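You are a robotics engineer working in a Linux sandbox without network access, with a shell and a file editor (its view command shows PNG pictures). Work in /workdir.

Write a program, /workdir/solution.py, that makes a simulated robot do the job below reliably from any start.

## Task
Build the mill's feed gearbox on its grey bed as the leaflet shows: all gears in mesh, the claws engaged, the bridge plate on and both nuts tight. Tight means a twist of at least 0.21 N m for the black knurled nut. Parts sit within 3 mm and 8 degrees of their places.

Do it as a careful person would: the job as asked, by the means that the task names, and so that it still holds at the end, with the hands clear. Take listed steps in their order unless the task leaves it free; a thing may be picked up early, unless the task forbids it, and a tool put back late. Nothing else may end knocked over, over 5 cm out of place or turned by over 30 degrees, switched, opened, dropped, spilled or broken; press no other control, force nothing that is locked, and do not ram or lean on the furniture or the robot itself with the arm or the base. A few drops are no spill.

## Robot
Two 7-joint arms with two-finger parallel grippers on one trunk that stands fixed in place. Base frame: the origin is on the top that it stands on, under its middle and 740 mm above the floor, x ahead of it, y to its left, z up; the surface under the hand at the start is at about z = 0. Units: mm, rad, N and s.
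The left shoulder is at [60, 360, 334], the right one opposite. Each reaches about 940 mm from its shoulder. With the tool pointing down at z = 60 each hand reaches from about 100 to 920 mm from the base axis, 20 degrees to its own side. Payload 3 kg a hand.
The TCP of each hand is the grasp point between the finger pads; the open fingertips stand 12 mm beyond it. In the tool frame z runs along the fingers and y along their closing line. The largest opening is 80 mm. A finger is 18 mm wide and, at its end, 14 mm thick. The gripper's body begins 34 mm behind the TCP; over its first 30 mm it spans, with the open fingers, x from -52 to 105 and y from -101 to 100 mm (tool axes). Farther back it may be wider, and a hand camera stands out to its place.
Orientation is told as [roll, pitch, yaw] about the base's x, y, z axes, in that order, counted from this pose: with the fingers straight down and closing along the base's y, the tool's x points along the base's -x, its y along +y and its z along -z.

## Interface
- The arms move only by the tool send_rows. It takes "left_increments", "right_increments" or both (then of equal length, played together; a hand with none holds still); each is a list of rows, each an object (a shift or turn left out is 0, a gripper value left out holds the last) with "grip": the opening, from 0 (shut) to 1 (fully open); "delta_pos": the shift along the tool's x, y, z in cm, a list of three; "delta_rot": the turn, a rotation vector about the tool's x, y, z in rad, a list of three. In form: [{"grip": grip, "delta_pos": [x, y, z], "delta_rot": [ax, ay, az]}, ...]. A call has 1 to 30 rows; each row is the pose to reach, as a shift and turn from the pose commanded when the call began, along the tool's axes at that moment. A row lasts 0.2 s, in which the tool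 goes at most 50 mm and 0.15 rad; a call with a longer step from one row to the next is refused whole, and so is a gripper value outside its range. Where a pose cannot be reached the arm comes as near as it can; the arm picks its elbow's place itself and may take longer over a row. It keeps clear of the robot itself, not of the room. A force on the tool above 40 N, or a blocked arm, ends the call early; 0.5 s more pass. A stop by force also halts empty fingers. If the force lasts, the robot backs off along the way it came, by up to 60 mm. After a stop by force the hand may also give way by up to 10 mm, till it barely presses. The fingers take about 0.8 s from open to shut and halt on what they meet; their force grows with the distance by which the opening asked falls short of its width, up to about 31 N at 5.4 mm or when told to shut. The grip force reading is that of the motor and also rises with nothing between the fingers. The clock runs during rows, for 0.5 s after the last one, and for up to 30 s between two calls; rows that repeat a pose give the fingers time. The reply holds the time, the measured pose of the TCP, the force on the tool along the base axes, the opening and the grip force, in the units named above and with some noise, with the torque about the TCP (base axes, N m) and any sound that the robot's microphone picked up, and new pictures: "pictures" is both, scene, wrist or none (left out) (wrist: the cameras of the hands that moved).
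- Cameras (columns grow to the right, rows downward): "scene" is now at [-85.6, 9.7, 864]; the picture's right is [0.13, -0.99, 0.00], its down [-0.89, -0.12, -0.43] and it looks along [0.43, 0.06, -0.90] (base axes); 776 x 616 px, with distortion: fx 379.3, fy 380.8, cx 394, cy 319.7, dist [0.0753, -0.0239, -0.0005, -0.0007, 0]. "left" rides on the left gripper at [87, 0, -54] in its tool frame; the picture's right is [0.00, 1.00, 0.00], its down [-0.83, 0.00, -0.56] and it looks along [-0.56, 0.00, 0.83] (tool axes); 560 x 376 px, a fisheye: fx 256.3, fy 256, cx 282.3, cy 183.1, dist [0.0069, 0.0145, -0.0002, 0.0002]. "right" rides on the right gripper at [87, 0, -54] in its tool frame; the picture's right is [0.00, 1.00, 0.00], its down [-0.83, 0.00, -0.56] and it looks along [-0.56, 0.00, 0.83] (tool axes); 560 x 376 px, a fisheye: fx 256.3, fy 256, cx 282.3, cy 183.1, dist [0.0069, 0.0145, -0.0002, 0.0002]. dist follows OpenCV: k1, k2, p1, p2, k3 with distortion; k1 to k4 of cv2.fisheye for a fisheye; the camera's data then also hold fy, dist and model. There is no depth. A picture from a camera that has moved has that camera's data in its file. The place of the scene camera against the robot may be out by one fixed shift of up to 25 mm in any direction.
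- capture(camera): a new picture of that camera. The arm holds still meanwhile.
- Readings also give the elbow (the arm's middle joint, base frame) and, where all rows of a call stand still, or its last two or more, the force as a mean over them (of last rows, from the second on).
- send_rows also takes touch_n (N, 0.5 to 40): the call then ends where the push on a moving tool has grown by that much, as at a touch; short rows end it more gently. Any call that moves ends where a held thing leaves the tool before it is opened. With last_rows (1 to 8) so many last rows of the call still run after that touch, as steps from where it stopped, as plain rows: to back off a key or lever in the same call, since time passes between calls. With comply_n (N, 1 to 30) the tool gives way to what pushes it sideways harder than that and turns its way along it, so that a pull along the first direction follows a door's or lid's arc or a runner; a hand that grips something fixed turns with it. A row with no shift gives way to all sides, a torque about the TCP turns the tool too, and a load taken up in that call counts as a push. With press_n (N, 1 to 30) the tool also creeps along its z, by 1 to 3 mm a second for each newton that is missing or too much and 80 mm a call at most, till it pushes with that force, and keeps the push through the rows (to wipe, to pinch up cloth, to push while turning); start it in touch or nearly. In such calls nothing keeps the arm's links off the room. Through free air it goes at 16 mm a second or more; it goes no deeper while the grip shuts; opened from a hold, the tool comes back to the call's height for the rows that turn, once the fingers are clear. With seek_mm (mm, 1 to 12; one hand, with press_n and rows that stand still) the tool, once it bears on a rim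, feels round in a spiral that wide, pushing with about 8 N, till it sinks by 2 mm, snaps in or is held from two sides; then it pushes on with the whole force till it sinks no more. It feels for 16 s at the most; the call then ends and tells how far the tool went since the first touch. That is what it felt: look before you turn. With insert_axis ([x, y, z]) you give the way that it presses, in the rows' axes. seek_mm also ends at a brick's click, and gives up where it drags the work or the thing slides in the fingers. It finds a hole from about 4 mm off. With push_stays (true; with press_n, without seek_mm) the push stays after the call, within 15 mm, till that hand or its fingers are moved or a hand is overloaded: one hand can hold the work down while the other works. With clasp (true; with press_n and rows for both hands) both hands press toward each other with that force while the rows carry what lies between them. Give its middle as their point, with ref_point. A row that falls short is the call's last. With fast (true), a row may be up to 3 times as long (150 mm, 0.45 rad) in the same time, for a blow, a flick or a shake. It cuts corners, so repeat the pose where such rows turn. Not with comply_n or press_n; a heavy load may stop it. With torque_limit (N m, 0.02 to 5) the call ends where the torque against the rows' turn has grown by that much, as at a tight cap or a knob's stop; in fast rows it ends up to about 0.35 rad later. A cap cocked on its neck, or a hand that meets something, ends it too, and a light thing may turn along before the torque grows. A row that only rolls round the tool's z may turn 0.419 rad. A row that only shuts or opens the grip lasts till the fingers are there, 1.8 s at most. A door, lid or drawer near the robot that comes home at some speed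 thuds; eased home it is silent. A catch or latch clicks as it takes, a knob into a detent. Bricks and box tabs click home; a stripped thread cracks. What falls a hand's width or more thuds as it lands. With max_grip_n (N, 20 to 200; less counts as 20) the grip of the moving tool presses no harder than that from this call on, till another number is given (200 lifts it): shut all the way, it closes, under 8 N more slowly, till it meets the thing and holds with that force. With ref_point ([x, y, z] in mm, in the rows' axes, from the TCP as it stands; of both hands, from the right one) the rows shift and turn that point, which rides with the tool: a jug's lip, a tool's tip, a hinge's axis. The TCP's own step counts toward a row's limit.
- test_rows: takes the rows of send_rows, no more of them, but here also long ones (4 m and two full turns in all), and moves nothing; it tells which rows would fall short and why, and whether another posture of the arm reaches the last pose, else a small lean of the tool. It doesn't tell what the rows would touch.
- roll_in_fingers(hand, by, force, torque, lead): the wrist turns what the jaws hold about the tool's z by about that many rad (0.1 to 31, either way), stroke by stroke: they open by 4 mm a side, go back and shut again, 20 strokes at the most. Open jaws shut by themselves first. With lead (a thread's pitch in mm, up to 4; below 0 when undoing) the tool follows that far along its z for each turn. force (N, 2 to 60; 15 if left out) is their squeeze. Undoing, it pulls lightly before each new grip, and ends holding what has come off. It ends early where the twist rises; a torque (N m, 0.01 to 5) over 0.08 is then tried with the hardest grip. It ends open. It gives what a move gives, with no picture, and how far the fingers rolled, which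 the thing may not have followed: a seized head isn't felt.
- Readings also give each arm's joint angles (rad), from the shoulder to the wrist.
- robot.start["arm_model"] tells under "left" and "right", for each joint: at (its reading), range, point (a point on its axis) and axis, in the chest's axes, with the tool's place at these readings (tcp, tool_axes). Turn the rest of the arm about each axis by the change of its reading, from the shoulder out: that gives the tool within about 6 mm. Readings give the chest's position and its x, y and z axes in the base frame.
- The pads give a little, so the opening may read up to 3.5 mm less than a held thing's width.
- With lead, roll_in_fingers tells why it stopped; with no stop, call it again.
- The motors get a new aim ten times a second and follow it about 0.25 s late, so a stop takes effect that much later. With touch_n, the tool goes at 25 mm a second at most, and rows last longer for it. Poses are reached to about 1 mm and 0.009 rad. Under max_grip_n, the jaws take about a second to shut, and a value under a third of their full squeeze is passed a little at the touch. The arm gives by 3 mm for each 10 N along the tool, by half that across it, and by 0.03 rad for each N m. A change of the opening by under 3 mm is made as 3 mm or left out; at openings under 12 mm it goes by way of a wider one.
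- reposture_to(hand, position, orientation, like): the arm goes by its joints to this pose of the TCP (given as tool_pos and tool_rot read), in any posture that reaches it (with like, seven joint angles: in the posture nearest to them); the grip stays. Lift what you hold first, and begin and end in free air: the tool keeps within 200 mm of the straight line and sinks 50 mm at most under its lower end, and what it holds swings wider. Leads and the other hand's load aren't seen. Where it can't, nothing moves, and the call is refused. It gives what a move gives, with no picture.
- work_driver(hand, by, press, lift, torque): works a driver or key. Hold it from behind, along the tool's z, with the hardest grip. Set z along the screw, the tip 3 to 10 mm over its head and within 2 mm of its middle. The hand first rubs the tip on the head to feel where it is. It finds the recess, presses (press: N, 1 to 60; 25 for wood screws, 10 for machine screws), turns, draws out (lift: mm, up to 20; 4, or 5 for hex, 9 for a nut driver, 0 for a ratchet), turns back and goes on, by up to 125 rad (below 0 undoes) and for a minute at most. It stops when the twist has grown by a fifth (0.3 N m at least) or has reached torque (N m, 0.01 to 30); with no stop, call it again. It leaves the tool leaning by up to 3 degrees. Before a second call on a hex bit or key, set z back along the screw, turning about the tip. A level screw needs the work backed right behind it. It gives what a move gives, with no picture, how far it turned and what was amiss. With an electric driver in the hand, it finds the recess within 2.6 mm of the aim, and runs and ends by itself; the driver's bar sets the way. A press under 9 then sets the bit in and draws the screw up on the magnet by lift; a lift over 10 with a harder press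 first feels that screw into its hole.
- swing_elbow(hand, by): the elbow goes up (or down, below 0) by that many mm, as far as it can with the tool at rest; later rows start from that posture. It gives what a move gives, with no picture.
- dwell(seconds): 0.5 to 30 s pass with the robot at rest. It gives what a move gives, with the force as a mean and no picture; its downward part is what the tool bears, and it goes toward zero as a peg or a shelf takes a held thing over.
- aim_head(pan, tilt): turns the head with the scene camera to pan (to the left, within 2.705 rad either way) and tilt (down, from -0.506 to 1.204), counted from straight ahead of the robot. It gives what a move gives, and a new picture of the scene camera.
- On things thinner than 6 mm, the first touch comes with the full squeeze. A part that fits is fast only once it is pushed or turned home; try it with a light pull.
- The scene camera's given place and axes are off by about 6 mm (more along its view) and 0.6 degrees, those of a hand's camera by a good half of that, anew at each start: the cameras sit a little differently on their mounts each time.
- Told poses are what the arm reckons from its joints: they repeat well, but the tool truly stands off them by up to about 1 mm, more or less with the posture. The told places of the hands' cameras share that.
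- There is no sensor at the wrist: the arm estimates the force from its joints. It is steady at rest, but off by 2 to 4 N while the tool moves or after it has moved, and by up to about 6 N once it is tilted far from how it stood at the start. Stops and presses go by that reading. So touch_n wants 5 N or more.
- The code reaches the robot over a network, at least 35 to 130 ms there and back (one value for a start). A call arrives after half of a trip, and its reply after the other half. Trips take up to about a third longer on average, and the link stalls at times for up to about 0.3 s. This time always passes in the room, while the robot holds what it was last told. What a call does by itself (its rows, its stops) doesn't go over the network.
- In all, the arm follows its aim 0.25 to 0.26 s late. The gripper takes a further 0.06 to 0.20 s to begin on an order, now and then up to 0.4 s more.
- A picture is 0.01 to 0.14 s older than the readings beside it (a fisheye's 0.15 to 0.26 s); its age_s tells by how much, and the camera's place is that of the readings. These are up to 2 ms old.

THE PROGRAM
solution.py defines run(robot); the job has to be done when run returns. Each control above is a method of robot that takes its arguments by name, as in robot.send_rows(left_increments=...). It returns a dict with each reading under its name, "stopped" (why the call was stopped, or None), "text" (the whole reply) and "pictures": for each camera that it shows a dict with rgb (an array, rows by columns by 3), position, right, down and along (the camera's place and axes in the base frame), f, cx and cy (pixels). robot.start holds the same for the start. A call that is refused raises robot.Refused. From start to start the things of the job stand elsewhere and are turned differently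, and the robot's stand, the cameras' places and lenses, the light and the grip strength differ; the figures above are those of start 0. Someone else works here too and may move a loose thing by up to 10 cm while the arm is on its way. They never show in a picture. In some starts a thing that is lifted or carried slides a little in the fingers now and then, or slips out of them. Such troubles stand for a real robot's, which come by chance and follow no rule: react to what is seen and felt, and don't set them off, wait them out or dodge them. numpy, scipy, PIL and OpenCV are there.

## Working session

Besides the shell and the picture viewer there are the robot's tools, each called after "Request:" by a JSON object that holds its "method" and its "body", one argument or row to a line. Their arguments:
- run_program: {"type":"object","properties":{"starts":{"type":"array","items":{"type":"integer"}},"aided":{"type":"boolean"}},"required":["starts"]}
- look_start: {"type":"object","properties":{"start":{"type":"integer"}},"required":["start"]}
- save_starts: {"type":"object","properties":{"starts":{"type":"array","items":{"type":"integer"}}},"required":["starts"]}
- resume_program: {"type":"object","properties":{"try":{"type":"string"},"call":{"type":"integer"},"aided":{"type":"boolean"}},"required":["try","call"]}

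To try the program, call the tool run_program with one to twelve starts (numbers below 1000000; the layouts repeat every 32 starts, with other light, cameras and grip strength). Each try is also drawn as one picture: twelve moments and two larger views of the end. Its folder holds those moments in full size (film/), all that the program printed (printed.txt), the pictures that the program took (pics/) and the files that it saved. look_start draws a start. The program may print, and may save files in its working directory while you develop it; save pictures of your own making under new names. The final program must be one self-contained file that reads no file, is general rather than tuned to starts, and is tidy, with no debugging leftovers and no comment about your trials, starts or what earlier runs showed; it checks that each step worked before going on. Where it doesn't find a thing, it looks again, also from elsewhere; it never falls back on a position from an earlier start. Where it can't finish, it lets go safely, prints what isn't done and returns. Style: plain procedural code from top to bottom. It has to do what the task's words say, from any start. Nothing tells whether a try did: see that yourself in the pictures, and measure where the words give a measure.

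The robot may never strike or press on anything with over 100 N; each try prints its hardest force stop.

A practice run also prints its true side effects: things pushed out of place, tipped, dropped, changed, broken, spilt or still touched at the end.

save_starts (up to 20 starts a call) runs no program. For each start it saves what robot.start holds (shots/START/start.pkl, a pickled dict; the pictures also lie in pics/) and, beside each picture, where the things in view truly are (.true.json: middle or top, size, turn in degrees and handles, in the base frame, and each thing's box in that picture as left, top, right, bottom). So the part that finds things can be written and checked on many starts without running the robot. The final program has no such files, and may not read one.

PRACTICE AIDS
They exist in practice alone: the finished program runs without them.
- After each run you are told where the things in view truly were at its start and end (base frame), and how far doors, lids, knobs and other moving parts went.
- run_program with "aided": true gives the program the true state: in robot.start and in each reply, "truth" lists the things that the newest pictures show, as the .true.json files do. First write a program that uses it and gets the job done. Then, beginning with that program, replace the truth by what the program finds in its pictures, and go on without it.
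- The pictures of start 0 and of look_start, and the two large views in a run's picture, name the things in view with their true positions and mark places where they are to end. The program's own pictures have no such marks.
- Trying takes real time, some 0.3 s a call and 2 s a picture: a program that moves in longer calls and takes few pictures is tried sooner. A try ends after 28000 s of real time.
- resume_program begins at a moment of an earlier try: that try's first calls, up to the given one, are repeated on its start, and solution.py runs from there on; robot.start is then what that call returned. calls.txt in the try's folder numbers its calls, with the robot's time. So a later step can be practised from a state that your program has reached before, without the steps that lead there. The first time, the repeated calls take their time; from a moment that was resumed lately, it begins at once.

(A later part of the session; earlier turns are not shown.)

```bash
cd /workdir && cat src/g_steps.py
```

```text
# ---------------------------------------------------------------- picking up

def make_grip(width, tilt, foot, later, spin=0., askew=0., risk=0.):
    """A grip tells the part's width, the hand's tilt, where the part's foot is in the tool's axes, the hand's tilt and
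    the part's lean when it is put down again, how far the part's yaw is ahead of the hand's once the fingers are shut,
    by how much the fingers turn the part as they shut, and a cost for how unsure it is."""
    return dict(width=width, tilt=tilt, foot=foot, later=later, spin=spin, askew=askew, risk=risk + 10 * abs(askew))


def least_height(tilt):
    """The height of the TCP at which the finger tips, the plug or the camera come close to what the part rests on."""
    sin, cos = np.sin(tilt), np.cos(tilt)
    return max(1.5 + 9 * abs(sin) + 12 * cos, 5 + 52 * sin - 44 * cos, 5 - 106 * sin - 42 * cos)


def standing_grips(thing, tilt):
    """Tilted fingers reach as far down as straight ones. A tall part can also be taken by its very top,
    and the plate anywhere near its middle."""
    kind, sin, cos = thing['kind'], abs(np.sin(tilt)), np.cos(tilt)
    holds = [(width, height, 0.) for width, height, steepest in THINGS[kind]['grips'] if abs(tilt) <= steepest]
    if height_of(kind) > 40 and abs(tilt) < .4:
        holds.append((holds[0][0], height_of(kind) + 3, 12.))
    shifts = [(offset, spin) for offset in np.arange(-60., 61., 20.) for spin in (0., np.pi)] if kind == 'plate' else [(0., 0.)]
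    return [make_grip(width, tilt, tool_axes(0., tilt).T @ (offset - max(12 * sin - 9 * cos, 0), 0.,
                                                            -max(height + 9 * sin + 12 * cos - 12, least_height(tilt))),
                      (tilt, 0.), spin, risk=risk + .08 * abs(offset))
            for width, height, risk in holds for offset, spin in shifts]


def lying_grips(thing, tilt):
    """A part that lies or leans is taken by its sides or its ends, if need be askew. Where the hand can tilt far enough,
    as with its camera dipped toward the part's top, it stands the part up; else it lays it flat elsewhere."""
    shape, lean, length = THINGS[thing['kind']], thing['lean'], height_of(thing['kind'])
    girth, height, _ = max(shape['grips'])
    height, flat = min(height, length - 4), np.pi / 2 - shape['lying'][1]
    sides = [(girth, length, along, way) for along in {height, max(height - 25, length / 2)} for way in (0., np.pi)]
    ends = [(length, girth, length / 2, way) for way in (-np.pi / 2, np.pi / 2)]
    holds = [(width, along, spin, askew, tilt, flat) for width, across, along, spin in sides + ends * (lean == flat)
             for askew in (0., .3, -.3, .6, -.6) if abs(askew) < .6 * np.arctan2(across, width) and (lean > 1 or not askew)]
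    holds += [(girth, height, spin, 0., hand_tilt, 0.) for hand_tilt in (tilt,) + DIPS * (tilt == 0) for spin in (0., np.pi)]
    grips = []
    for width, along, spin, askew, hand_tilt, later_lean in holds:
        line, yaw = axes_of(thing)[:, 2], thing['yaw'] - spin + askew
        axes, later_tilt = tool_axes(yaw, hand_tilt), hand_tilt + np.cos(spin) * (later_lean - lean)
        lift = max(least_height(hand_tilt) - shape['lying'][0] - along * line[2], max(shell(thing['kind']))[0] - 28, 0)
        back = abs(np.sin(spin)) * (12 * np.sin(hand_tilt) + 9 * np.cos(hand_tilt) - 8)
        foot = axes.T @ -(along * line + lift * UP + back * heading(yaw))
        if lift < 11 + 2 * abs(hand_tilt) and -.45 < later_tilt < 1.4 and min(foot[2], foot[2] + length * line @ axes[:, 2]) > -30:
            grips.append(make_grip(width, hand_tilt, foot, (later_tilt, later_lean), spin, askew, .08 * abs(foot[0])))
    return grips


def upturned_grips(thing, tilt):
    """A steeply tilted hand can tip a part that is upside down onto its side; else it can only put it elsewhere."""
    radius, bottom, top = max(shell(thing['kind']))
    height = height_of(thing['kind'])
    foot = (-max(12 * np.sin(tilt) - 9 * np.cos(tilt), 0), 0., height - max(height - (bottom + top) / 2 + 3, least_height(tilt)))
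    later = (tilt - TIPPING_ANGLE, np.pi / 2) if tilt > .8 else (tilt, np.pi)
    return [make_grip(2 * radius - .5, tilt, tool_axes(0., tilt).T @ foot, later)]


def grips_for(thing, tilt):
    """All grips in that tilt, with the fingers' opening and a name.
    Where the hand cannot choose its yaw, the fingers may come down barely opened."""
    grips = (lying_grips if is_lying(thing) else upturned_grips if thing['lean'] else standing_grips)(thing, tilt)
    rooms = (FINGER_ROOM, NARROW_ROOM) if has_direction(thing) else (FINGER_ROOM,)
    return [dict(grip, opening=grip['width'] / np.cos(grip['askew']) + 18 * np.tan(abs(grip['askew'])) + room,
                 risk=grip['risk'] + 6 * (room < FINGER_ROOM), name=(grip['tilt'], grip['spin'], grip['askew'], grip['width'] + room, round(grip['foot'][0])))
            for grip in grips for room in rooms]


def has_direction(thing):
    return thing['kind'] == 'plate' or is_lying(thing)


def ways_to_part(hand, points, thing, grip):
    yaws = [thing['yaw'] - grip['spin'] + grip['askew']] if has_direction(thing) else ALL_YAWS
    return ways_to(hand, points, thing['place'], grip['foot'], grip['opening'], grip['tilt'], yaws)


def ways_to_seat(hand, points, step, grip):
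    (kind, along, seat), (tilt, lean) = step, grip['later']
    if lean or (tilt > .4 and kind == 'nut') or (step, hand, tilt) in S['unreached']:
        return []
    yaws = [S['bed'][hand][2] - grip['spin']] if kind == 'plate' else ALL_YAWS
    return ways_to(hand, points, on_bed(hand, along, seat), grip['foot'], grip['width'] + RELEASE_ROOM, tilt, yaws)


def best_plan(step, parts, after=()):
    """The easiest way to get one of these parts for a step, now or after other steps,
    as (cost, part, hand, grip, whether it can go straight to its seat)."""
    choices = [(hand, thing, obstacles(hand, thing, after)) for hand in S['hands'] for thing in parts]
    plans = []
    for tilt in TILTS:
        for hand, thing, points in choices:
            for grip in grips_for(thing, tilt):
                at_part = [] if (hand, grip['name']) in thing['failed'] else ways_to_part(hand, points, thing, grip)
                if at_part:
                    at_seat = ways_to_seat(hand, points, step, grip)
                    cost = at_part[0][0] + grip['risk'] + sum(5 + 10 * (name[1] == grip['spin']) for _, name in thing['failed'])
                    cost += min(at_seat[0][0], DETOUR_COST) / 2 if at_seat else DETOUR_COST * (1 + grip['later'][1])
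                    plans.append((cost, thing, hand, grip, bool(at_seat)))
        if plans and min(plan[0] for plan in plans) < .5 * DETOUR_COST + 14 * abs(tilt):
            break
    return min(plans, key=lambda plan: plan[0], default=None)


def close_on(hand, grasp, top, grip):
    """Lowers the open fingers round a part, a little to one side where they touch something, and shuts them."""
    for shift in (0., .9, -.9, 1.8, -1.8):
        goal = grasp + shift * S['aim'][hand][1][:, 1]
        move(hand, at_height(goal, max(top + 17, BED_TOP + 16, grasp[2] + 4)))
        arrived = move(hand, goal, step=3., touch_n=8) or pose(hand)[0][2] < grasp[2] + 2
        if not arrived: log('   TOUCHED', shift, pose(hand)[0] - grasp, bool(S['reading']['stopped']))  #DBG
        if arrived:
            set_opening(hand, 0.)
            log('   grip', hand, 'width', opening(hand), pose(hand)[0] - grasp)  #DBG
            return grip['width'] - 5 < opening(hand) < grip['width'] + 2.5
        if not S['reading']['stopped']:
            break
        move(hand, at_height(pose(hand)[0], pose(hand)[0][2] + 4))
    return False


def pick(thing, hand, grip):
    """Goes to a part, measures it and takes it. Tells whether the hand holds it."""
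    planned = dict(thing)
    if not come_over(hand, ways_to_part(hand, obstacles(hand, thing), thing, grip)):
        thing['failed'].add((hand, grip['name']))
        return False
    set_opening(hand, grip['opening'])
    D['tag'] = 'high_' + thing['kind'][:5]; D['info'] = dict(thing)  #DBG
    follow_moves(look(hand))
    if apart(thing['place'], planned['place']) > 12:
        return False
    top = cloud(thing)[:, 2].max()
    move(hand, at_height(S['aim'][hand][0], min(top + (100 if thing['kind'] == 'plate' else 45), APPROACH_HEIGHT)))
    D['tag'] = 'low_' + thing['kind'][:5]; D['info'] = dict(thing)  #DBG
    if not measure(look(hand), thing):
        failed = thing['failed'] | {(hand, grip['name'])}
        find_again(thing)
        if apart(thing['place'], planned['place']) < 12:
            thing['failed'] = failed
        return False
    if abs(wrap(thing['yaw'] - planned['yaw'])) > .3:
        return False
    axes = turn(UP, thing['yaw'] - planned['yaw']) @ S['aim'][hand][1]
    grasp = thing['place'] - axes @ grip['foot']
    move(hand, at_height(grasp, S['aim'][hand][0][2]), axes)
    if close_on(hand, grasp, top, grip):
        pos, axes = pose(hand)
        foot = axes.T @ (thing['place'] - pos)
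        foot[1] = 0. if grip['askew'] else grip['foot'][1]
        S['held'] = dict(grip, thing=thing, hand=hand, width=opening(hand), foot=foot, points=(cloud(thing)[::7] - pos) @ axes)
    else:
        log('   PICK FAILED', pose(hand)[0] - grasp, S['reading']['stopped'], opening(hand))  #DBG
        thing['failed'].add((hand, grip['name']))
        empty = opening(hand) < 3
        set_opening(hand, grip['opening'])
        if empty:
            find_again(thing)
    rise(hand)
    return bool(S['held'])


# ---------------------------------------------------------------- putting down

def held_foot(hand):
    pos, axes = pose(hand)
    return pos + axes @ S['held']['foot']


def carry(hand, foot, axes=None, **options):
    """Moves the held part's foot to a point."""
    axes = S['aim'][hand][1] if axes is None else axes
    return move(hand, foot - axes @ S['held']['foot'], axes, **options)


def lower(hand, goal, z, step=2.):
    """Lowers the held part over the goal till its foot is at z, or it touches twice at one height. Returns the foot's height."""
    touched_at = np.inf
    for _ in range(8):
        height = max(held_foot(hand)[2] - 29 * step, z)
        arrived = carry(hand, at_height(goal, height), step=step, touch_n=8)
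        if held_foot(hand)[2] < z + 3 and (height == z or not arrived) or not arrived and touched_at < held_foot(hand)[2] + 1.5:
            break
        if not arrived:
            touched_at = held_foot(hand)[2]
            carry(hand, at_height(goal, touched_at + 2))
    log('   down', held_foot(hand) - at_height(goal, 0), (S['reading']['stopped'] or '')[:18], S['reading'][hand + '_wrist_force'])  #DBG
    return held_foot(hand)[2]


def let_go(hand):
    width, S['held'] = S['held']['width'], None
    set_opening(hand, width + RELEASE_ROOM)
    rise(hand)


def free_places(hand, thing, points, yaws):
    """Where a part can lie on the open mat, as (place, yaw), the roomiest and handiest first."""
    places = floor_grid((400, S['bed'][hand][1]), 160, 420, 20.).reshape(-1, 3)
    reach = {arm: np.linalg.norm(places - at_height(shoulder(arm), 0), axis=1) for arm in S['hands']}
    awkward = sum(np.maximum(np.abs(distance - 510) - 170, 0) * (1. if arm == hand else .2) for arm, distance in reach.items())
    tree, found = KDTree(points[:, :2]), []
    for yaw in yaws:
        edge = cloud(dict(thing, place=np.zeros(3), yaw=yaw))[::11]
        room = tree.query((places[:, None] + edge)[..., :2], distance_upper_bound=70.)[0].min(1)
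        cost = np.maximum(70 - room, 0) + awkward + .03 * np.linalg.norm(places - S['aim'][hand][0], axis=1)
        found += [(cost[index], places[index], yaw) for index in np.flatnonzero(room > 12)]
    return [(place, yaw) for _, place, yaw in sorted(found, key=lambda entry: entry[0])]


def can_be_stood_up(hand, points, thing):
    return any(ways_to_part(hand, points, thing, grip) for grip in grips_for(thing, 0.) if not grip['later'][1])


def put_down(hand):
    """Puts the held part on a free place of the mat; one that is to lie, so that it can be stood up from there."""
    held = S['held']
    thing, (tilt, lean) = held['thing'], held['later']
    resting = dict(thing, lean=lean)
    rest = posed(thing, np.zeros(3), 0., lean)['place'][2] if lean else 0.
    z = max(least_height(tilt) - 2 + (tool_axes(0., tilt) @ held['foot'])[2], rest)
    yaws = ALL_YAWS[::2] if thing['kind'] == 'plate' else np.pi + np.arange(-1.3, 1.4, .65) if is_lying(resting) else [0.]
    points, tries = obstacles(hand, thing, STEPS[:-3]), 0
    for place, yaw in free_places(hand, resting, points, yaws)[:400]:
        ways = ways_to(hand, points, at_height(place, z), held['foot'], held['width'] + FINGER_ROOM + 10, tilt,
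                       [yaw - held['spin']] if has_direction(resting) else ALL_YAWS)
        if not ways or ways[0][0] > DETOUR_COST:
            continue
        if is_lying(resting) and not can_be_stood_up(hand, points, dict(resting, place=at_height(place, rest), yaw=yaw)):
            continue
        if come_over(hand, ways):
            carry(hand, at_height(place, z + 20))
            lower(hand, place, z - (3 if z == rest else 0), 1.)
            thing.update(place=at_height(held_foot(hand), rest), yaw=yaw, lean=lean, failed=set())
            log('   put down', thing['kind'], thing['place'], 'yaw %.2f lean %.2f cost %.1f' % (yaw, lean, ways[0][0]), 'z', z)  #DBG
            return let_go(hand)
        tries += 1
        if tries == 4:
            break
    raise Stuck('no free place to put the %s down' % thing['kind'])


# ---------------------------------------------------------------- setting in

def entry_height(step):
    kind, along, _ = step
    return BED_TOP if kind == 'axle' else STUD_TOP if kind == 'plate' or along in STUD_PLACES else AXLE_TOP


def feel_for_hole(hand):
    """Feels round in a spiral till the held part sinks. Returns where its foot then is."""
    down = S['aim'][hand][1].T @ -UP
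    move(hand, rest=4, press_n=9, seek_mm=4, insert_axis=down.tolist())
    log('   SEEK', held_foot(hand), S['reading']['t'], S['reading']['stopped'])  #DBG
    return held_foot(hand)


def can_turn(hand, points, foot, axes):
    """Whether the hand has room and a posture with the held part's foot there and these axes."""
    pos = foot - axes @ S['held']['foot']
    return bool(posture(hand, pos, axes)) and gaps(points, pos, axes, S['held']['width'] + RELEASE_ROOM).min() > 0


def slide_on(hand, step):
    """Lowers the held part home, feeling for its hole where it meets a rim and turning it where teeth or claws meet
    end on. Returns how far above its seat the part seems to have stopped."""
    kind, along, seat = step
    goal, axes, points = on_bed(hand, along, seat), S['aim'][hand][1], obstacles(hand, S['held']['thing'])
    end_on, angles = TURNS.get(kind, (0., ()))
    turns = [turn(UP, angle) @ axes for angle in angles if can_turn(hand, points, goal, turn(UP, angle) @ axes)]
    carry(hand, at_height(goal, entry_height(step) + 12))
    z, felt_at = lower(hand, goal, seat - 1.5), []
    while z > seat + 2:
        vain = sum(abs(height - z) < 2 for height in felt_at)
        may_feel = vain < (1 if z < seat + MOST_SLIDE else 2) and len(felt_at) < 5
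        if turns and (abs(z - seat - end_on) < 1.3 or vain or not may_feel):
            carry(hand, at_height(goal, z + 3))
            carry(hand, at_height(goal, z + 3), turns.pop(0))
        elif may_feel:
            felt_at.append(z)
            goal = feel_for_hole(hand)
            carry(hand, goal + UP)
        else:
            break
        z = lower(hand, goal, seat - 1.5)
    return z - seat


def free_turn(hand, step, way):
    """How far the hand can turn that way about the upright with a nut."""
    pos, axes = S['aim'][hand]
    points, angles = obstacles(hand, S['held']['thing']), []
    for angle in way * np.arange(.25, 1.51, .25):
        if not can_turn(hand, points, on_bed(hand, *step[1:]), turn(UP, angle) @ axes):
            break
        angles.append(angle)
    while angles and not can_reach(hand, *[(pos, turn(UP, angle) @ axes) for angle in angles]):
        angles.pop()
    return angles[-1] if angles else 0.


def stroke(hand, axes):
    """Turns the nut till the hand has these axes, following the thread down."""
    pos, before = S['aim'][hand]
    move(hand, pos - wrap(yaw_of(before) - yaw_of(axes)) * THREAD_PITCH / (2 * np.pi) * UP, axes)
    log('   stroke %.2f' % wrap(yaw_of(before) - yaw_of(pose(hand)[1])), pose(hand)[0], (S['reading']['stopped'] or '')[:40], S['reading'][hand + '_wrist_force'], S['reading'][hand + '_torque'], S['reading'][hand + '_grasp_force'])  #DBG


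def start_nut(hand, step, first, last):
    """Sets the held nut on its stud, turns it once and pulls lightly to feel whether the thread has caught."""
    goal = on_bed(hand, step[1], STUD_TOP + 10)
    for _ in range(4):
        carry(hand, goal)
        carry(hand, goal, first)
        if lower(hand, goal, STUD_TOP - 4, 1.) > STUD_TOP + 1:
            goal = at_height(feel_for_hole(hand), goal[2])
        stroke(hand, last)
        pos = pose(hand)[0]
        caught = not move(hand, pos + 6 * UP, step=.7, touch_n=10)
        log('   pull', caught, pose(hand)[0] - pos, S['reading'][hand + '_wrist_force'])  #DBG
        if caught:
            move(hand, pos)
            return True
    return False


def tighten(hand, sweep):
    """Turns on in small steps, and counts how often the fingers are forced apart over a corner of the knurl.
    A free nut follows them; only a tight one makes them slip, at a twist of 0.3 to 0.5 N m."""
    slips, narrowest, (pos, first) = 0, opening(hand), S['aim'][hand]
    widths = []  #DBG
    for angle in np.arange(.09, sweep, .09):
        move(hand, pos, turn(UP, -angle) @ first)
        widths.append(opening(hand))  #DBG
        if opening(hand) > narrowest + .5:
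            slips, narrowest = slips + 1, opening(hand)
        narrowest = min(narrowest, opening(hand))
    log('   tighten', slips, widths)  #DBG
    return slips


def screw_on(hand, step):
    """Runs the held nut down, stroke by stroke, and tightens it. Tells whether its thread caught."""
    _, along, seat = step
    held = S['held']
    carry(hand, on_bed(hand, along, STUD_TOP + 10))
    first, last = (turn(UP, free_turn(hand, step, way)) @ S['aim'][hand][1] for way in (1, -1))
    sweep = wrap(yaw_of(first) - yaw_of(last))
    if sweep < .7 or not start_nut(hand, step, first, last):
        return False
    place, slips = held_foot(hand), 0
    for turned in np.arange(sweep, 60., sweep):
        z = STUD_TOP - 1 - turned * THREAD_PITCH / (2 * np.pi)
        set_opening(hand, held['width'] + RELEASE_ROOM)
        move(hand, at_height(place, max(z, seat)) - first @ held['foot'], first)
        move(hand, width=0., rest=4, max_grip_n=NUT_GRIP)
        if z > seat + .3:
            stroke(hand, last)
        else:
            slips += tighten(hand, sweep)
        if slips >= 4:
            log('   turned %.1f' % turned, slips)  #DBG
            break
    move(hand, rest=1, max_grip_n=200)
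    if slips < 4:
        let_go(hand)
        raise Stuck('the nut does not get tight')
    return True


def height_on_pin(hand, thing, step):
    """Looks at a step's pin from close by. Returns the height of the part's foot on it, or None if it is not there."""
    kind, along, seat = step
    middle, reach = (seat + entry_height(step)) / 2, (entry_height(step) - seat) / 2 + 2
    over = on_bed(hand, along, max(seat + height_of(kind) + 35, STUD_TOP + 30))
    if not come_over(hand, ways_to(hand, obstacles(hand, thing), over, np.zeros(3), 80., .2, ALL_YAWS)):
        return None
    move(hand, over, width=80., rest=2)
    D['tag'] = 'pin_' + kind[:5]; D['info'] = dict(thing)  #DBG
    view = look(hand)
    trial = dict(thing, place=on_bed(hand, along, middle), yaw=0., lean=0.)
    trial['place'], score = fit_edges([view], trial, [UP], reach)
    inner, outer, top = THINGS[kind]['face']
    face = sample(likeness(view, THINGS[kind]['colour']), project(view, trial['place'] + top * UP + (inner + outer) / 2 * RING))
    log('   ON PIN', kind, trial['place'], '%.2f %.2f' % (score, face.mean()), tr(over, kind))  #DBG
    return trial['place'][2] if score > .45 and face.mean() > .1 else None


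def settle(hand, thing, step):
    """Looks whether a part that may be on its pin is home. If it sits too high or is gone, it is to be taken again."""
    kind, along, seat = step
    z = height_on_pin(hand, thing, step)
    if z is None:
        find_again(thing)
    else:
        thing.update(place=on_bed(hand, along, z), lean=0., loose=z > seat + 2.5, failed=set())


def set_in(hand, step):
    """Takes the held part to its place, brings it home and lets go. Where it can't, the part is still held."""
    held, (kind, along, seat) = S['held'], step
    thing = held['thing']
    if not come_over(hand, ways_to_seat(hand, obstacles(hand, thing), step, held)):
        return S['unreached'].add((step, hand, held['later'][0]))
    if D['aided']: D['tag'] = 'held_' + step[0][:5]; D['info'] = dict(S['held']); look(hand); held_error(hand)  #DBG
    excess = (0. if screw_on(hand, step) else np.inf) if kind == 'nut' else slide_on(hand, step)
    if excess > MOST_SLIDE:
        return rise(hand)
    let_go(hand)
    thing.update(place=on_bed(hand, along, seat), yaw=S['bed'][hand][2], lean=0., loose=False)
    if excess > 2 and kind not in ('axle', 'plate'):
        settle(hand, thing, step)


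# ---------------------------------------------------------------- the job

def loose_parts(kind):
    return [thing for thing in S['things'] if thing['kind'] == kind and thing['loose']]


def fetch(step, parts, aside=False):
    """Makes one try at one of these parts: it goes to its seat, or to a handier place. One that has gone astray
    comes first, since it may be in the way. Tells whether the step is done."""
    astray = [thing for thing in parts if thing['lean'] or thing['place'][2] > STAND_FLOOR]
    plan = best_plan(step, astray) or best_plan(step, parts)
    if plan is None:
        return plan_afresh(step, parts)
    cost, thing, hand, grip, direct = plan
    log(step, hand, grip['name'], thing['place'], 'lean %.2f' % thing['lean'], 'cost %.1f' % cost, direct, 't', S['reading']['t'])  #DBG
    fallen = thing['lean'] > 0
    try:
        if pick(thing, hand, grip) and direct and not aside:
            set_in(hand, step)
        if S['held']:
            put_down(hand)
            if fallen:
                find_again(thing)
    except Dropped:
        foot, S['held'] = held_foot(hand), None
        log('DROPPED', thing['kind'], foot, S['reading']['t'], S['reading']['stopped'])  #DBG
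        thing.update(place=at_height(foot, 0.), lean=0., failed=set())
        set_opening(hand, grip['width'] + RELEASE_ROOM)
        rise(hand)
        if apart(foot, on_bed(hand, step[1])) < 25 and thing['kind'] != 'plate':
            settle(hand, thing, step)
        else:
            find_again(thing)
    return not thing['loose']


def plan_afresh(step, parts):
    """Forgets the ways that failed with these parts, to try them once more."""
    if not any(thing['failed'] for thing in parts):
        raise Stuck('no way to take the ' + step[0])
    for thing in parts:
        thing['failed'] = set()
    S['unreached'].clear()
    return False


def make_room():
    """Moves those parts to an open place that the growing gearbox would keep the hand from."""
    last_steps = {step[0]: number for number, step in enumerate(STEPS) if step[0] != 'axle'}
    for kind, number in last_steps.items():
        for thing in loose_parts(kind):
            for _ in range(4):
                later = best_plan(STEPS[number], [thing], STEPS[:number])
                if not later or later[0] > 1.5 * DETOUR_COST: log('later', kind, thing['place'], later and later[0])  #DBG
                if later and later[0] < 1.5 * DETOUR_COST or best_plan(STEPS[number], [thing]) is None:
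                    break
                fetch(STEPS[number], [thing], aside=True)


def clear_hands():
    hand = S['working']
    if S['held']:
        try:
            put_down(hand)
        except (Stuck, Dropped):
            if S['held']:
                lower(hand, held_foot(hand), 0.)
                let_go(hand)
    if hand:
        withdraw(hand)
        rise(hand, 280.)


def begin(robot):
    S.clear()
    S.update(robot=robot, reading=robot.start, model=robot.start['arm_model'], chest=np.array(robot.start['chest position']),
             mount={hand: MOUNT for hand in HANDS}, mat={}, bed={}, views=[], things=[], working=None,
             hands=[], clutter=np.zeros((0, 3)), held=None, unreached=set())
    S['aim'] = {hand: pose(hand) for hand in HANDS}


def run(robot):
    begin(robot)
    D['aided'] = 'truth' in robot.start and D['held']  #DBG
    to_do = list(STEPS)
    try:
        survey()
        take_stock()
        map_clutter()
        save('survey')  #DBG
        make_room()
        while to_do:
            if not any(fetch(to_do[0], loose_parts(to_do[0][0])) for _ in range(16)):
                raise Stuck('the %s could not be set in' % to_do[0][0])
            to_do.pop(0)
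            save('step%d' % (len(STEPS) - len(to_do)))  #DBG
        print('The gearbox is built.')
    except Stuck as trouble:
        print('Stopped: %s. Not done: %s.' % (trouble, ', '.join(kind for kind, _, _ in to_do)))
    clear_hands()
```

```bash
cd /workdir && cat src/c_see.py src/d_fit.py src/e_survey.py src/y_dbg.py
```

```text
# ---------------------------------------------------------------- pictures

def make_view(hand, picture, pos, axes):
    """A hand camera's picture, with its colours told against those of the green mat."""
    logs = np.log(cv2.GaussianBlur(picture['rgb'].astype(np.float32), (0, 0), .7) + 4)
    smooth = cv2.GaussianBlur(logs, (0, 0), 2)
    green = (2 * smooth[..., 1] - smooth[..., 0] - smooth[..., 2] > .28) & (smooth[..., 1] > 3.3)
    green[:, :40] = green[:, -40:] = green[310:] = False
    if green.sum() > 8000 or hand not in S['mat']:
        S['mat'][hand] = np.median(smooth[green] if green.any() else smooth.reshape(-1, 3), 0)
    logs -= S['mat'][hand]
    colours = np.dstack([logs.mean(2), logs[..., 0] - logs[..., 1], logs[..., 2] - logs[..., 1]])
    view = dict(hand=hand, pos=pos, axes=axes, colours=colours, dist=np.array(picture['dist']),
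                focal=np.array([picture['f'], picture['fy']]), centre=np.array([picture['cx'], picture['cy']]))
    view['open'] = open_pixels(view)
    return view


def camera_place(view):
    pos, axes = S['mount'][view['hand']]
    return view['pos'] + view['axes'] @ pos, view['axes'] @ axes


def project(view, points):
    pos, axes = camera_place(view)
    seen = (points - pos) @ axes
    off = np.hypot(seen[..., 0], seen[..., 1]) + 1e-9
    angle = np.arctan2(off, seen[..., 2])
    bent = angle * np.polyval(np.r_[view['dist'][::-1], 1.], angle ** 2)
    return seen[..., :2] * (bent / off)[..., None] * view['focal'] + view['centre']


def open_pixels(view):
    """The part of the picture that is inside the lens and not hidden by the hand."""
    mask = np.zeros(view['colours'].shape[:2], np.float32)
    cv2.circle(mask, np.int32(view['centre']), 275, 1, -1)
    mask[:2] = mask[308:] = 0
    inner = S['reading'][view['hand'] + '_gripper_width'] / 2
    for side in (-1, 1):
        corners = np.array([(x, side * y, z) for x in (-14, 14)
                            for y, z in ((inner - 4, 16), (inner + 18, 16), (inner + 31, -20), (inner - 4, -34))])
        outline = cv2.convexHull(np.int32(project(view, view['pos'] + corners @ view['axes'].T)))
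        cv2.fillConvexPoly(mask, outline, 0)
    return mask


def sample(image, pixels):
    flat = np.float32(pixels).reshape(-1, pixels.shape[-2], 2)
    values = cv2.remap(image, flat[..., 0], flat[..., 1], cv2.INTER_LINEAR)
    return values.reshape(pixels.shape[:-1] + image.shape[2:])


def likeness(view, colour):
    middle, spread = COLOURS[colour]
    return np.exp(-.5 * (((view['colours'] - np.float32(middle)) / np.float32(spread)) ** 2).sum(2))


def shows(view, point, radius):
    return sample(view['open'], project(view, point + radius * RING)).mean() > .9


# ---------------------------------------------------------------- finding things by their colour

def mosaic(views, colour, grid, z):
    """How much the level z looks like that colour, mostly as the nearest views show it."""
    total, weight = np.zeros((2,) + grid.shape[:2], np.float32)
    points = grid + z * UP
    for view in views:
        pixels = project(view, points)
        distance = np.linalg.norm(points - camera_place(view)[0], axis=2)
        share = np.float32(sample(view['open'], pixels) * (400 / np.maximum(distance, 300)) ** 6)
        total += share * sample(likeness(view, colour), pixels)
        weight += share
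    return total / (weight + .01)


def mean_over(image, mask):
    return cv2.filter2D(image, -1, np.float32(mask) / max(mask.sum(), 1), borderType=cv2.BORDER_CONSTANT)


def round_scores(views, kind, grid):
    """For each place, how much a standing part of that kind seems to be there."""
    part, cell = THINGS[kind], grid[1, 0, 0] - grid[0, 0, 0]
    inner, outer, z = part['face']
    reach = cell * np.ceil((outer + 12) / cell)
    radius = np.linalg.norm(floor_grid((0, 0), reach, reach, cell), axis=2)
    top = mosaic(views, part['colour'], grid, z)
    score = mean_over(top, (radius >= inner) & (radius <= outer))
    score -= .8 * mean_over(top, (radius > outer + 5) & (radius < outer + 11))
    score -= .4 * mean_over(top, radius < min(inner, 8.5) - 2)
    return score


def long_scores(views, kind, grid, yaws):
    """For each place, how much a flat thing of that kind seems to be there, and how it is turned."""
    size, cell = np.array(THINGS[kind]['size']), grid[1, 0, 0] - grid[0, 0, 0]
    reach = cell * np.ceil((size[0] / 2 + 20) / cell)
    around = floor_grid((0, 0), reach, reach, cell)
    top = mosaic(views, THINGS[kind]['colour'], grid, size[2])
    scores = []
    for yaw in yaws:
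        out = np.abs(around @ turn(UP, yaw))[..., :2] - size[:2] / 2
        beside, beyond = (out[..., 0] < 0) & (abs(out[..., 1] - 6) < 4), (out[..., 1] < 0) & (abs(out[..., 0] - 6) < 4)
        scores.append(mean_over(top, out.max(2) < 0) - .5 * mean_over(top, beside) - .3 * mean_over(top, beyond))
    return np.max(scores, 0), np.array(yaws)[np.argmax(scores, 0)]


def peaks(score, grid, count, spacing=20.):
    """The best places of a score map, as (score, place, index)."""
    score, found = score.copy(), []
    for _ in range(count):
        index = np.unravel_index(score.argmax(), score.shape)
        found.append((float(score[index]), grid[index].copy(), index))
        score[np.linalg.norm(grid - grid[index], axis=2) < spacing] = -9
    return found


# ---------------------------------------------------------------- measuring things by their edges

def best_place(score, centre, directions, reach, steps=(1., .3, .1)):
    """Searches along these directions, from coarse to fine, for the place with the highest score."""
    for step in steps:
        count = np.ceil(reach / step)
        offsets = np.stack(np.meshgrid(*[np.arange(-count, count + 1) * step] * len(directions)), -1)
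        places = centre + offsets.reshape(-1, len(directions)) @ np.array(directions)
        scores = score(places)
        centre, reach = places[scores.argmax()], step
    return centre, float(scores.max())


def change_between(view, before, after):
    """The change of colour from one set of pixels to another, zero where they are hidden."""
    change = sample(view['colours'], after) - sample(view['colours'], before)
    return change * (sample(view['open'], before) * sample(view['open'], after) > .99)[..., None]


def edge_strength(view, before, after):
    return np.tanh(np.linalg.norm(change_between(view, before, after) * np.float32([1., 1.5, 1.5]), axis=-1) / .3)


def find_hole(view, near, radius, reach):
    """The middle of a dark round hole in a level face, and its contrast."""
    pixel_size = np.linalg.norm(near - camera_place(view)[0]) / view['focal'][0]
    for margin in (.4 * radius, pixel_size):
        def darkness(places):
            inside, outside = (project(view, places[:, None] + r * RING) for r in (radius - margin, radius + margin))
            return change_between(view, inside, outside)[..., 0].mean(1)
        near, contrast = best_place(darkness, near, LEVEL, reach)
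        reach = 1.
    return near, contrast


def outline(thing, eye):
    """Points on those edges of a round thing that show from the eye, counted from its foot, and the edges' directions."""
    shape, axes = THINGS[thing['kind']], axes_of(thing)
    eye = (eye - thing['place']) @ axes
    points = [radius * RING + z * UP for radius, z in shape['rims']]
    directions = [np.cross(UP, RING)] * len(points)
    for radius, bottom, top in shape['body']:
        heights = np.arange(bottom + 3, top - 2, 3.)[:, None] * UP
        for side in (-1, 1):
            points.append(heights + radius * heading(bearing(eye) + side * np.arccos(radius / max(np.hypot(*eye[:2]), radius))))
            directions.append(np.tile(UP, (len(heights), 1)))
    points, directions = np.vstack(points), np.vstack(directions)
    rays = points[:, None] + np.arange(2., 60., 1.5)[:, None] * eye / np.linalg.norm(eye)
    off_axis, along = np.hypot(rays[..., 0], rays[..., 1]), rays[..., 2]
    hidden = np.any([(off_axis < radius - .5) & (along > bottom + .5) & (along < top - 1) for radius, bottom, top in shape['body']], (0, 2))
    return points[~hidden] @ axes.T, directions[~hidden] @ axes.T


def fit_edges(views, thing, directions, reach):
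    """The place, within reach along these directions, at which a round thing's edges show best, and how well."""
    outlines = []
    for view in views:
        points, along = outline(thing, camera_place(view)[0])
        along = project(view, thing['place'] + points + along) - project(view, thing['place'] + points)
        outlines.append((view, points, along[:, ::-1] * (1, -1) / (np.linalg.norm(along, axis=1, keepdims=True) + 1e-9)))

    def sharpness(places):
        scores = []
        for view, points, across in outlines:
            pixels = project(view, places[:, None] + points)
            scores.append(edge_strength(view, pixels - across, pixels + across).mean(1))
        return np.min(scores, 0)
    return best_place(sharpness, thing['place'], directions, reach)


def fit_plate(view, plate):
    """Measures the plate's place, and which way round it lies, by its holes. Tells whether enough of them showed."""
    holes = [(along - BED_MIDDLE, HOLE_RADIUS) for along in AXLE_PLACES] + [(along - BED_MIDDLE, 4.3) for along in STUD_PLACES]
    top = plate['place'] + height_of('plate') * UP
    for yaw in (plate['yaw'], plate['yaw'] + np.pi):
        found = [(along, *find_hole(view, top + along * heading(yaw), radius, 6.)) for along, radius in holes]
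        found = [(along, *place) for along, place, contrast in found if contrast > .3]
        if len(found) >= 3:
            alongs, places = np.array(found)[:, :1], np.array(found)[:, 1:]
            line = heading(bearing(((alongs - alongs.mean()) * places).sum(0)))
            middles = places - alongs * line
            log('   plate holes', alongs.ravel(), np.ptp(middles, axis=0))  #DBG
            if np.ptp(middles, axis=0).max() < 2.5:
                plate.update(place=at_height(np.median(middles, 0), plate['place'][2]), yaw=bearing(line))
                return True
    return False


# ---------------------------------------------------------------- looking round

def look_round(hand, spots):
    views = []
    for spot in spots:
        pos, axes = around_shoulder(hand, *spot)
        if S['bed'] and abs(pos[1] - S['bed'][hand][1]) > KIT_REACH + 100:
            continue
        if travel(hand, pos, axes):
            views.append(look(hand))
    return views


def look_over_bench():
    return [view for hand in S['hands'] for view in look_round(hand, NEAR_SPOTS + FAR_SPOTS)]


def find_bed():
    grid = floor_grid((300, 0), 300, 900, 3.)
    for shift in (0., .25):
        for hand in HANDS:
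            S['views'] += look_round(hand, [(inward + shift, *rest) for inward, *rest in NEAR_SPOTS])
        scores, yaws = long_scores(S['views'], 'bed', grid, np.pi / 2 + np.arange(-.5, .51, .05))
        score, place, index = peaks(scores, grid, 1)[0]
        log('bed', score, place, yaws[index])  #DBG
        if score > .4:
            S['bed'] = {hand: np.r_[place[:2], yaws[index]] for hand in HANDS}
            return
    raise Stuck('the bed was not found')


def fit_mount(hand, views):
    """Fits how a camera really sits on its hand, and where the bed is, to the bed's holes in these views."""
    def misses(values, sightings):
        S['mount'][hand] = MOUNT[0] + values[:3], MOUNT[1] @ cv2.Rodrigues(values[3:6])[0]
        S['bed'][hand] = values[6:]
        errors = [project(view, on_bed(hand, along, BED_TOP)) - pixel for view, along, pixel in sightings]
        return np.r_[np.ravel(errors) / .3, values[:3] / 4, values[3:6] / .008]

    values = np.r_[np.zeros(6), S['bed'][hand]]
    for reach in (22., 8., 3.):
        sightings = []
        for view in views:
            for along in AXLE_PLACES:
                place, contrast = find_hole(view, on_bed(hand, along, BED_TOP), HOLE_RADIUS, reach)
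                if contrast > .12 and sample(view['open'], project(view, place + 8 * RING)).min() > .99:
                    sightings.append((view, along, project(view, place)))
        if len(sightings) < 9:
            return False
        values = least_squares(misses, values, loss='soft_l1', x_scale='jac', args=(sightings,)).x
    errors = np.abs(misses(values, sightings)[:-6]) * .3
    log('mount', hand, len(sightings), values[:3], values[3:6] * 1000, values[6:8], round(values[8], 4), 'px', np.percentile(errors, [50, 90, 100]))  #DBG
    return np.median(errors) < .5


def orient_bed(hand, views):
    """The studs stand at unequal distances from the middle axle; they tell which end of the bed is which."""
    evidence = [sum(fit_edges([view], dict(kind='stud', place=on_bed(hand, way * along, BED_TOP), yaw=0., lean=0.), LEVEL, 1.)[1]
                    for view in views for along in STUD_PLACES) for way in (1, -1)]
    log('studs', hand, evidence)  #DBG
    if evidence[1] > evidence[0]:
        S['bed'][hand] = S['bed'][hand] + (0., 0., np.pi)


def calibrate(hand):
    """Looks at the bed's holes from places along it, with the hand turned all ways. Tells whether the fit is good."""
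    views = []
    for shift in (0., .35):
        for twist, along, z in ((-1.8, -70, 145), (-1.1, 70, 215), (-.4, 70, 145), (.3, -70, 215),
                                (1., -70, 145), (1.7, 70, 145), (2.4, 0, 215), (3., 0, 145)):
            line = on_bed(hand, along) - shoulder(hand)
            pos, axes = around_shoulder(hand, SIDE[hand] * bearing(line), np.clip(np.hypot(*line[:2]), 340, 740), z)
            if travel(hand, pos, turn(UP, SIDE[hand] * (twist + shift)) @ axes):
                views.append(look(hand))
        if fit_mount(hand, views):
            orient_bed(hand, views)
            S['views'] += views[1::2]
            return True
    return False


def survey():
    """Finds the bed, calibrates the arms that reach it, and takes pictures of all the bench around it."""
    find_bed()
    for hand in HANDS[::-1]:
        if apart(on_bed(hand, 0.), shoulder(hand)) < 800 and calibrate(hand):
            S['hands'].append(hand)
            S['views'] += look_round(hand, FAR_SPOTS)
    if not S['hands']:
        raise Stuck("the bed's holes could not be measured")
    S['views'] = [view for view in S['views'] if view['hand'] in S['hands']]


# ---------------------------------------------------------------- what stands where

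def best_spot(views, kind, grid, others, near=None):
    """The likeliest place on the grid for a loose thing of that kind, clear of the others, as (score, place, yaw)."""
    if is_flat(kind):
        scores, yaws = long_scores(views, kind, grid, np.arange(0, np.pi, .05))
    else:
        scores, yaws = round_scores(views, kind, grid), np.zeros(grid.shape[:2])
    for other in others:
        scores[footprint(other, grid, 7.)] = -1
    scores[np.abs(grid[..., 1] - on_bed(S['hands'][0], 0.)[1]) > KIT_REACH] -= .3
    if near is not None:
        scores[np.linalg.norm(grid - near, axis=2) > 9] = -1
    score, place, index = peaks(scores, grid, 1)[0]
    return score, place, yaws[index]


def take_stock():
    """Lists the bed and the kit's parts, the most distinct kinds first."""
    hand = S['hands'][0]
    for kind in ('bed', 'lugs'):
        add_thing(kind, on_bed(hand, BED_MIDDLE), S['bed'][hand][2], loose=False)
    for along in STUD_PLACES:
        add_thing('stud', on_bed(hand, along, BED_TOP), loose=False)
    grid = floor_grid((290, S['bed'][hand][1]), 290, KIT_REACH + 60, 2.)
    for kind in ('stand', 'plate', 'cream gear', 'steel gear', 'brass gear', 'bush', 'bush', 'bush',
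                 'pillar', 'pillar', 'spacer', 'black gear', 'nut', 'nut'):
        score, place, yaw = best_spot(S['views'], kind, grid, S['things'])
        add_thing(kind, place, yaw)
        log('stock', kind, place, '%.2f' % score, 'err %.1f' % terr(S['things'][-1]))  #DBG
        if kind == 'stand':
            for along in STAND_PLACES:
                add_thing('axle', at_height(place + along * heading(yaw), STAND_FLOOR))
    S['stock'] = [dict(thing) for thing in S['things']]


def map_clutter():
    """Whatever else hides the mat from all sides is in the way, and so is the wall. Leaflets lean away from their foot."""
    cell, levels = 8., np.array([3., 15., 28., 42., 56., 70., 90., 115., 145., 180., 220.])
    bed = on_bed(S['hands'][0], 0.)
    grid = floor_grid((480, bed[1]), 256, KIT_REACH + 200, cell)
    points = grid + levels[:, None, None, None] * UP
    solid = np.ones(points.shape[:-1], bool)
    for view in S['views']:
        mat = cv2.erode(np.float32(likeness(view, 'mat') > .2) * view['open'], np.ones((3, 3)))
        solid &= sample(mat, project(view, points)) < .5
    solid[5:] = np.logical_and.accumulate(solid[5:])
    for thing in S['things']:
        solid[:, footprint(thing, grid, 22.)] = False
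    for hand in HANDS:
        solid[3:, np.linalg.norm(grid - at_height(shoulder(hand), 0), axis=2) < 260] = False
    height = (solid * (1.15 * levels + 6)[:, None, None]).max(0)
    beyond_mat = (grid[..., 0] <= 480) & (np.convolve(solid[0].all(0), np.ones(11), 'same') > 0)
    height[beyond_mat] = np.minimum(height[beyond_mat], 60.)
    for row in np.flatnonzero(grid[:, 0, 0] > 480):
        height[row] = np.minimum(height[row], height[row - 1] + 1.45 * cell + 4 * (height[row - 1] == 0))
    layers = [grid[height > z] + np.minimum(height[height > z], z + 20)[:, None] * UP for z in np.arange(0., 270., 20.)]
    wall = [(bed[0] + WALL_DISTANCE, y, z) for y in np.arange(-1000., 1000., 25.) for z in np.arange(0., 600., 25.)]
    S['clutter'] = np.vstack(layers + [wall])
    S['height'] = (grid, height)  #DBG


np.set_printoptions(precision=2, suppress=True, linewidth=200)
D = dict(n=0, tag='v', truth={}, log=None, held=False, aided=False)
def log(*a):
    if D['log'] is None: D['log'] = open('log.txt', 'w')
    print(*a, file=D['log'], flush=True)
def keep(hand, picture):
    r = S['reading']
    for t in r.get('truth') or []:
        D['truth'][(t['name'], *t['centre'][:2])] = t
    pickle.dump(dict(pic=picture, truth=r.get('truth'), pose=pose(hand), hand=hand, mount=S['mount'][hand], bed=S['bed'].get(hand), info=D.get('info'),
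                     things=S['things'], mat=S['mat'].get(hand),
                     r={k: v for k, v in r.items() if k not in ('pictures', 'truth')}), open(f"v{D['n']:03d}_{D['tag']}.pkl", 'wb'))
    D['n'] += 1


NM={'flanged bush':'bush','short spacer':'spacer','blue pillar':'pillar','black knurled nut':'nut','bridge plate':'plate','steel axle':'axle','axle stand':'stand'}
def terr(thing, T=None):
    T = T or D['truth'].values()
    return min([apart(middle_of(thing), t['centre']) for t in T if NM.get(t['name'], t['name']) == thing['kind']] or [-1])
def save(name):
    log('SAVE', name, 't', S['reading']['t'])
    pickle.dump({k: v for k, v in S.items() if k not in ('robot', 'views', 'reading')}, open(name + '.state', 'wb'))
def restore(robot, path):
    S.update(pickle.load(open('/workdir/runs/' + path + '.state', 'rb')), robot=robot, reading=robot.start, views=[])


def tr(goal, kind):
    return [(t['centre'],t['foot_top_z'],t['tilt'],t['yaw']) for t in S['reading'].get('truth') or [] if apart(t['centre'],goal)<12 and NM.get(t['name'],t['name'])==kind]
def held_error(hand):
    kind=S['held']['thing']['kind']; pos,axes=pose(hand)
    T=[t for t in S['reading'].get('truth') or [] if NM.get(t['name'],t['name'])==kind and np.linalg.norm(t['centre']-pos)<90]
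    if T:
        e=turn(UP,yaw_of(axes)).T@(T[0]['centre']-held_foot(hand)-UP*height_of(kind)/2)
        log('   SLID' if np.abs(e).max()>1.8 or T[0]['tilt']>1.5 and kind!='steel gear' else '   held',kind,e,'tilt',T[0]['tilt'],'width %.1f'%(opening(hand)-S['held']['width']))


def lost_truth(thing):
    known = [o for o in others_than(thing) if o['kind'] == thing['kind']]
    return [(t['centre'], t['tilt']) for t in S['reading'].get('truth') or [] if NM.get(t['name'], t['name']) == thing['kind'] and all(apart(t['centre'], middle_of(o)) > 8 for o in known)]
```

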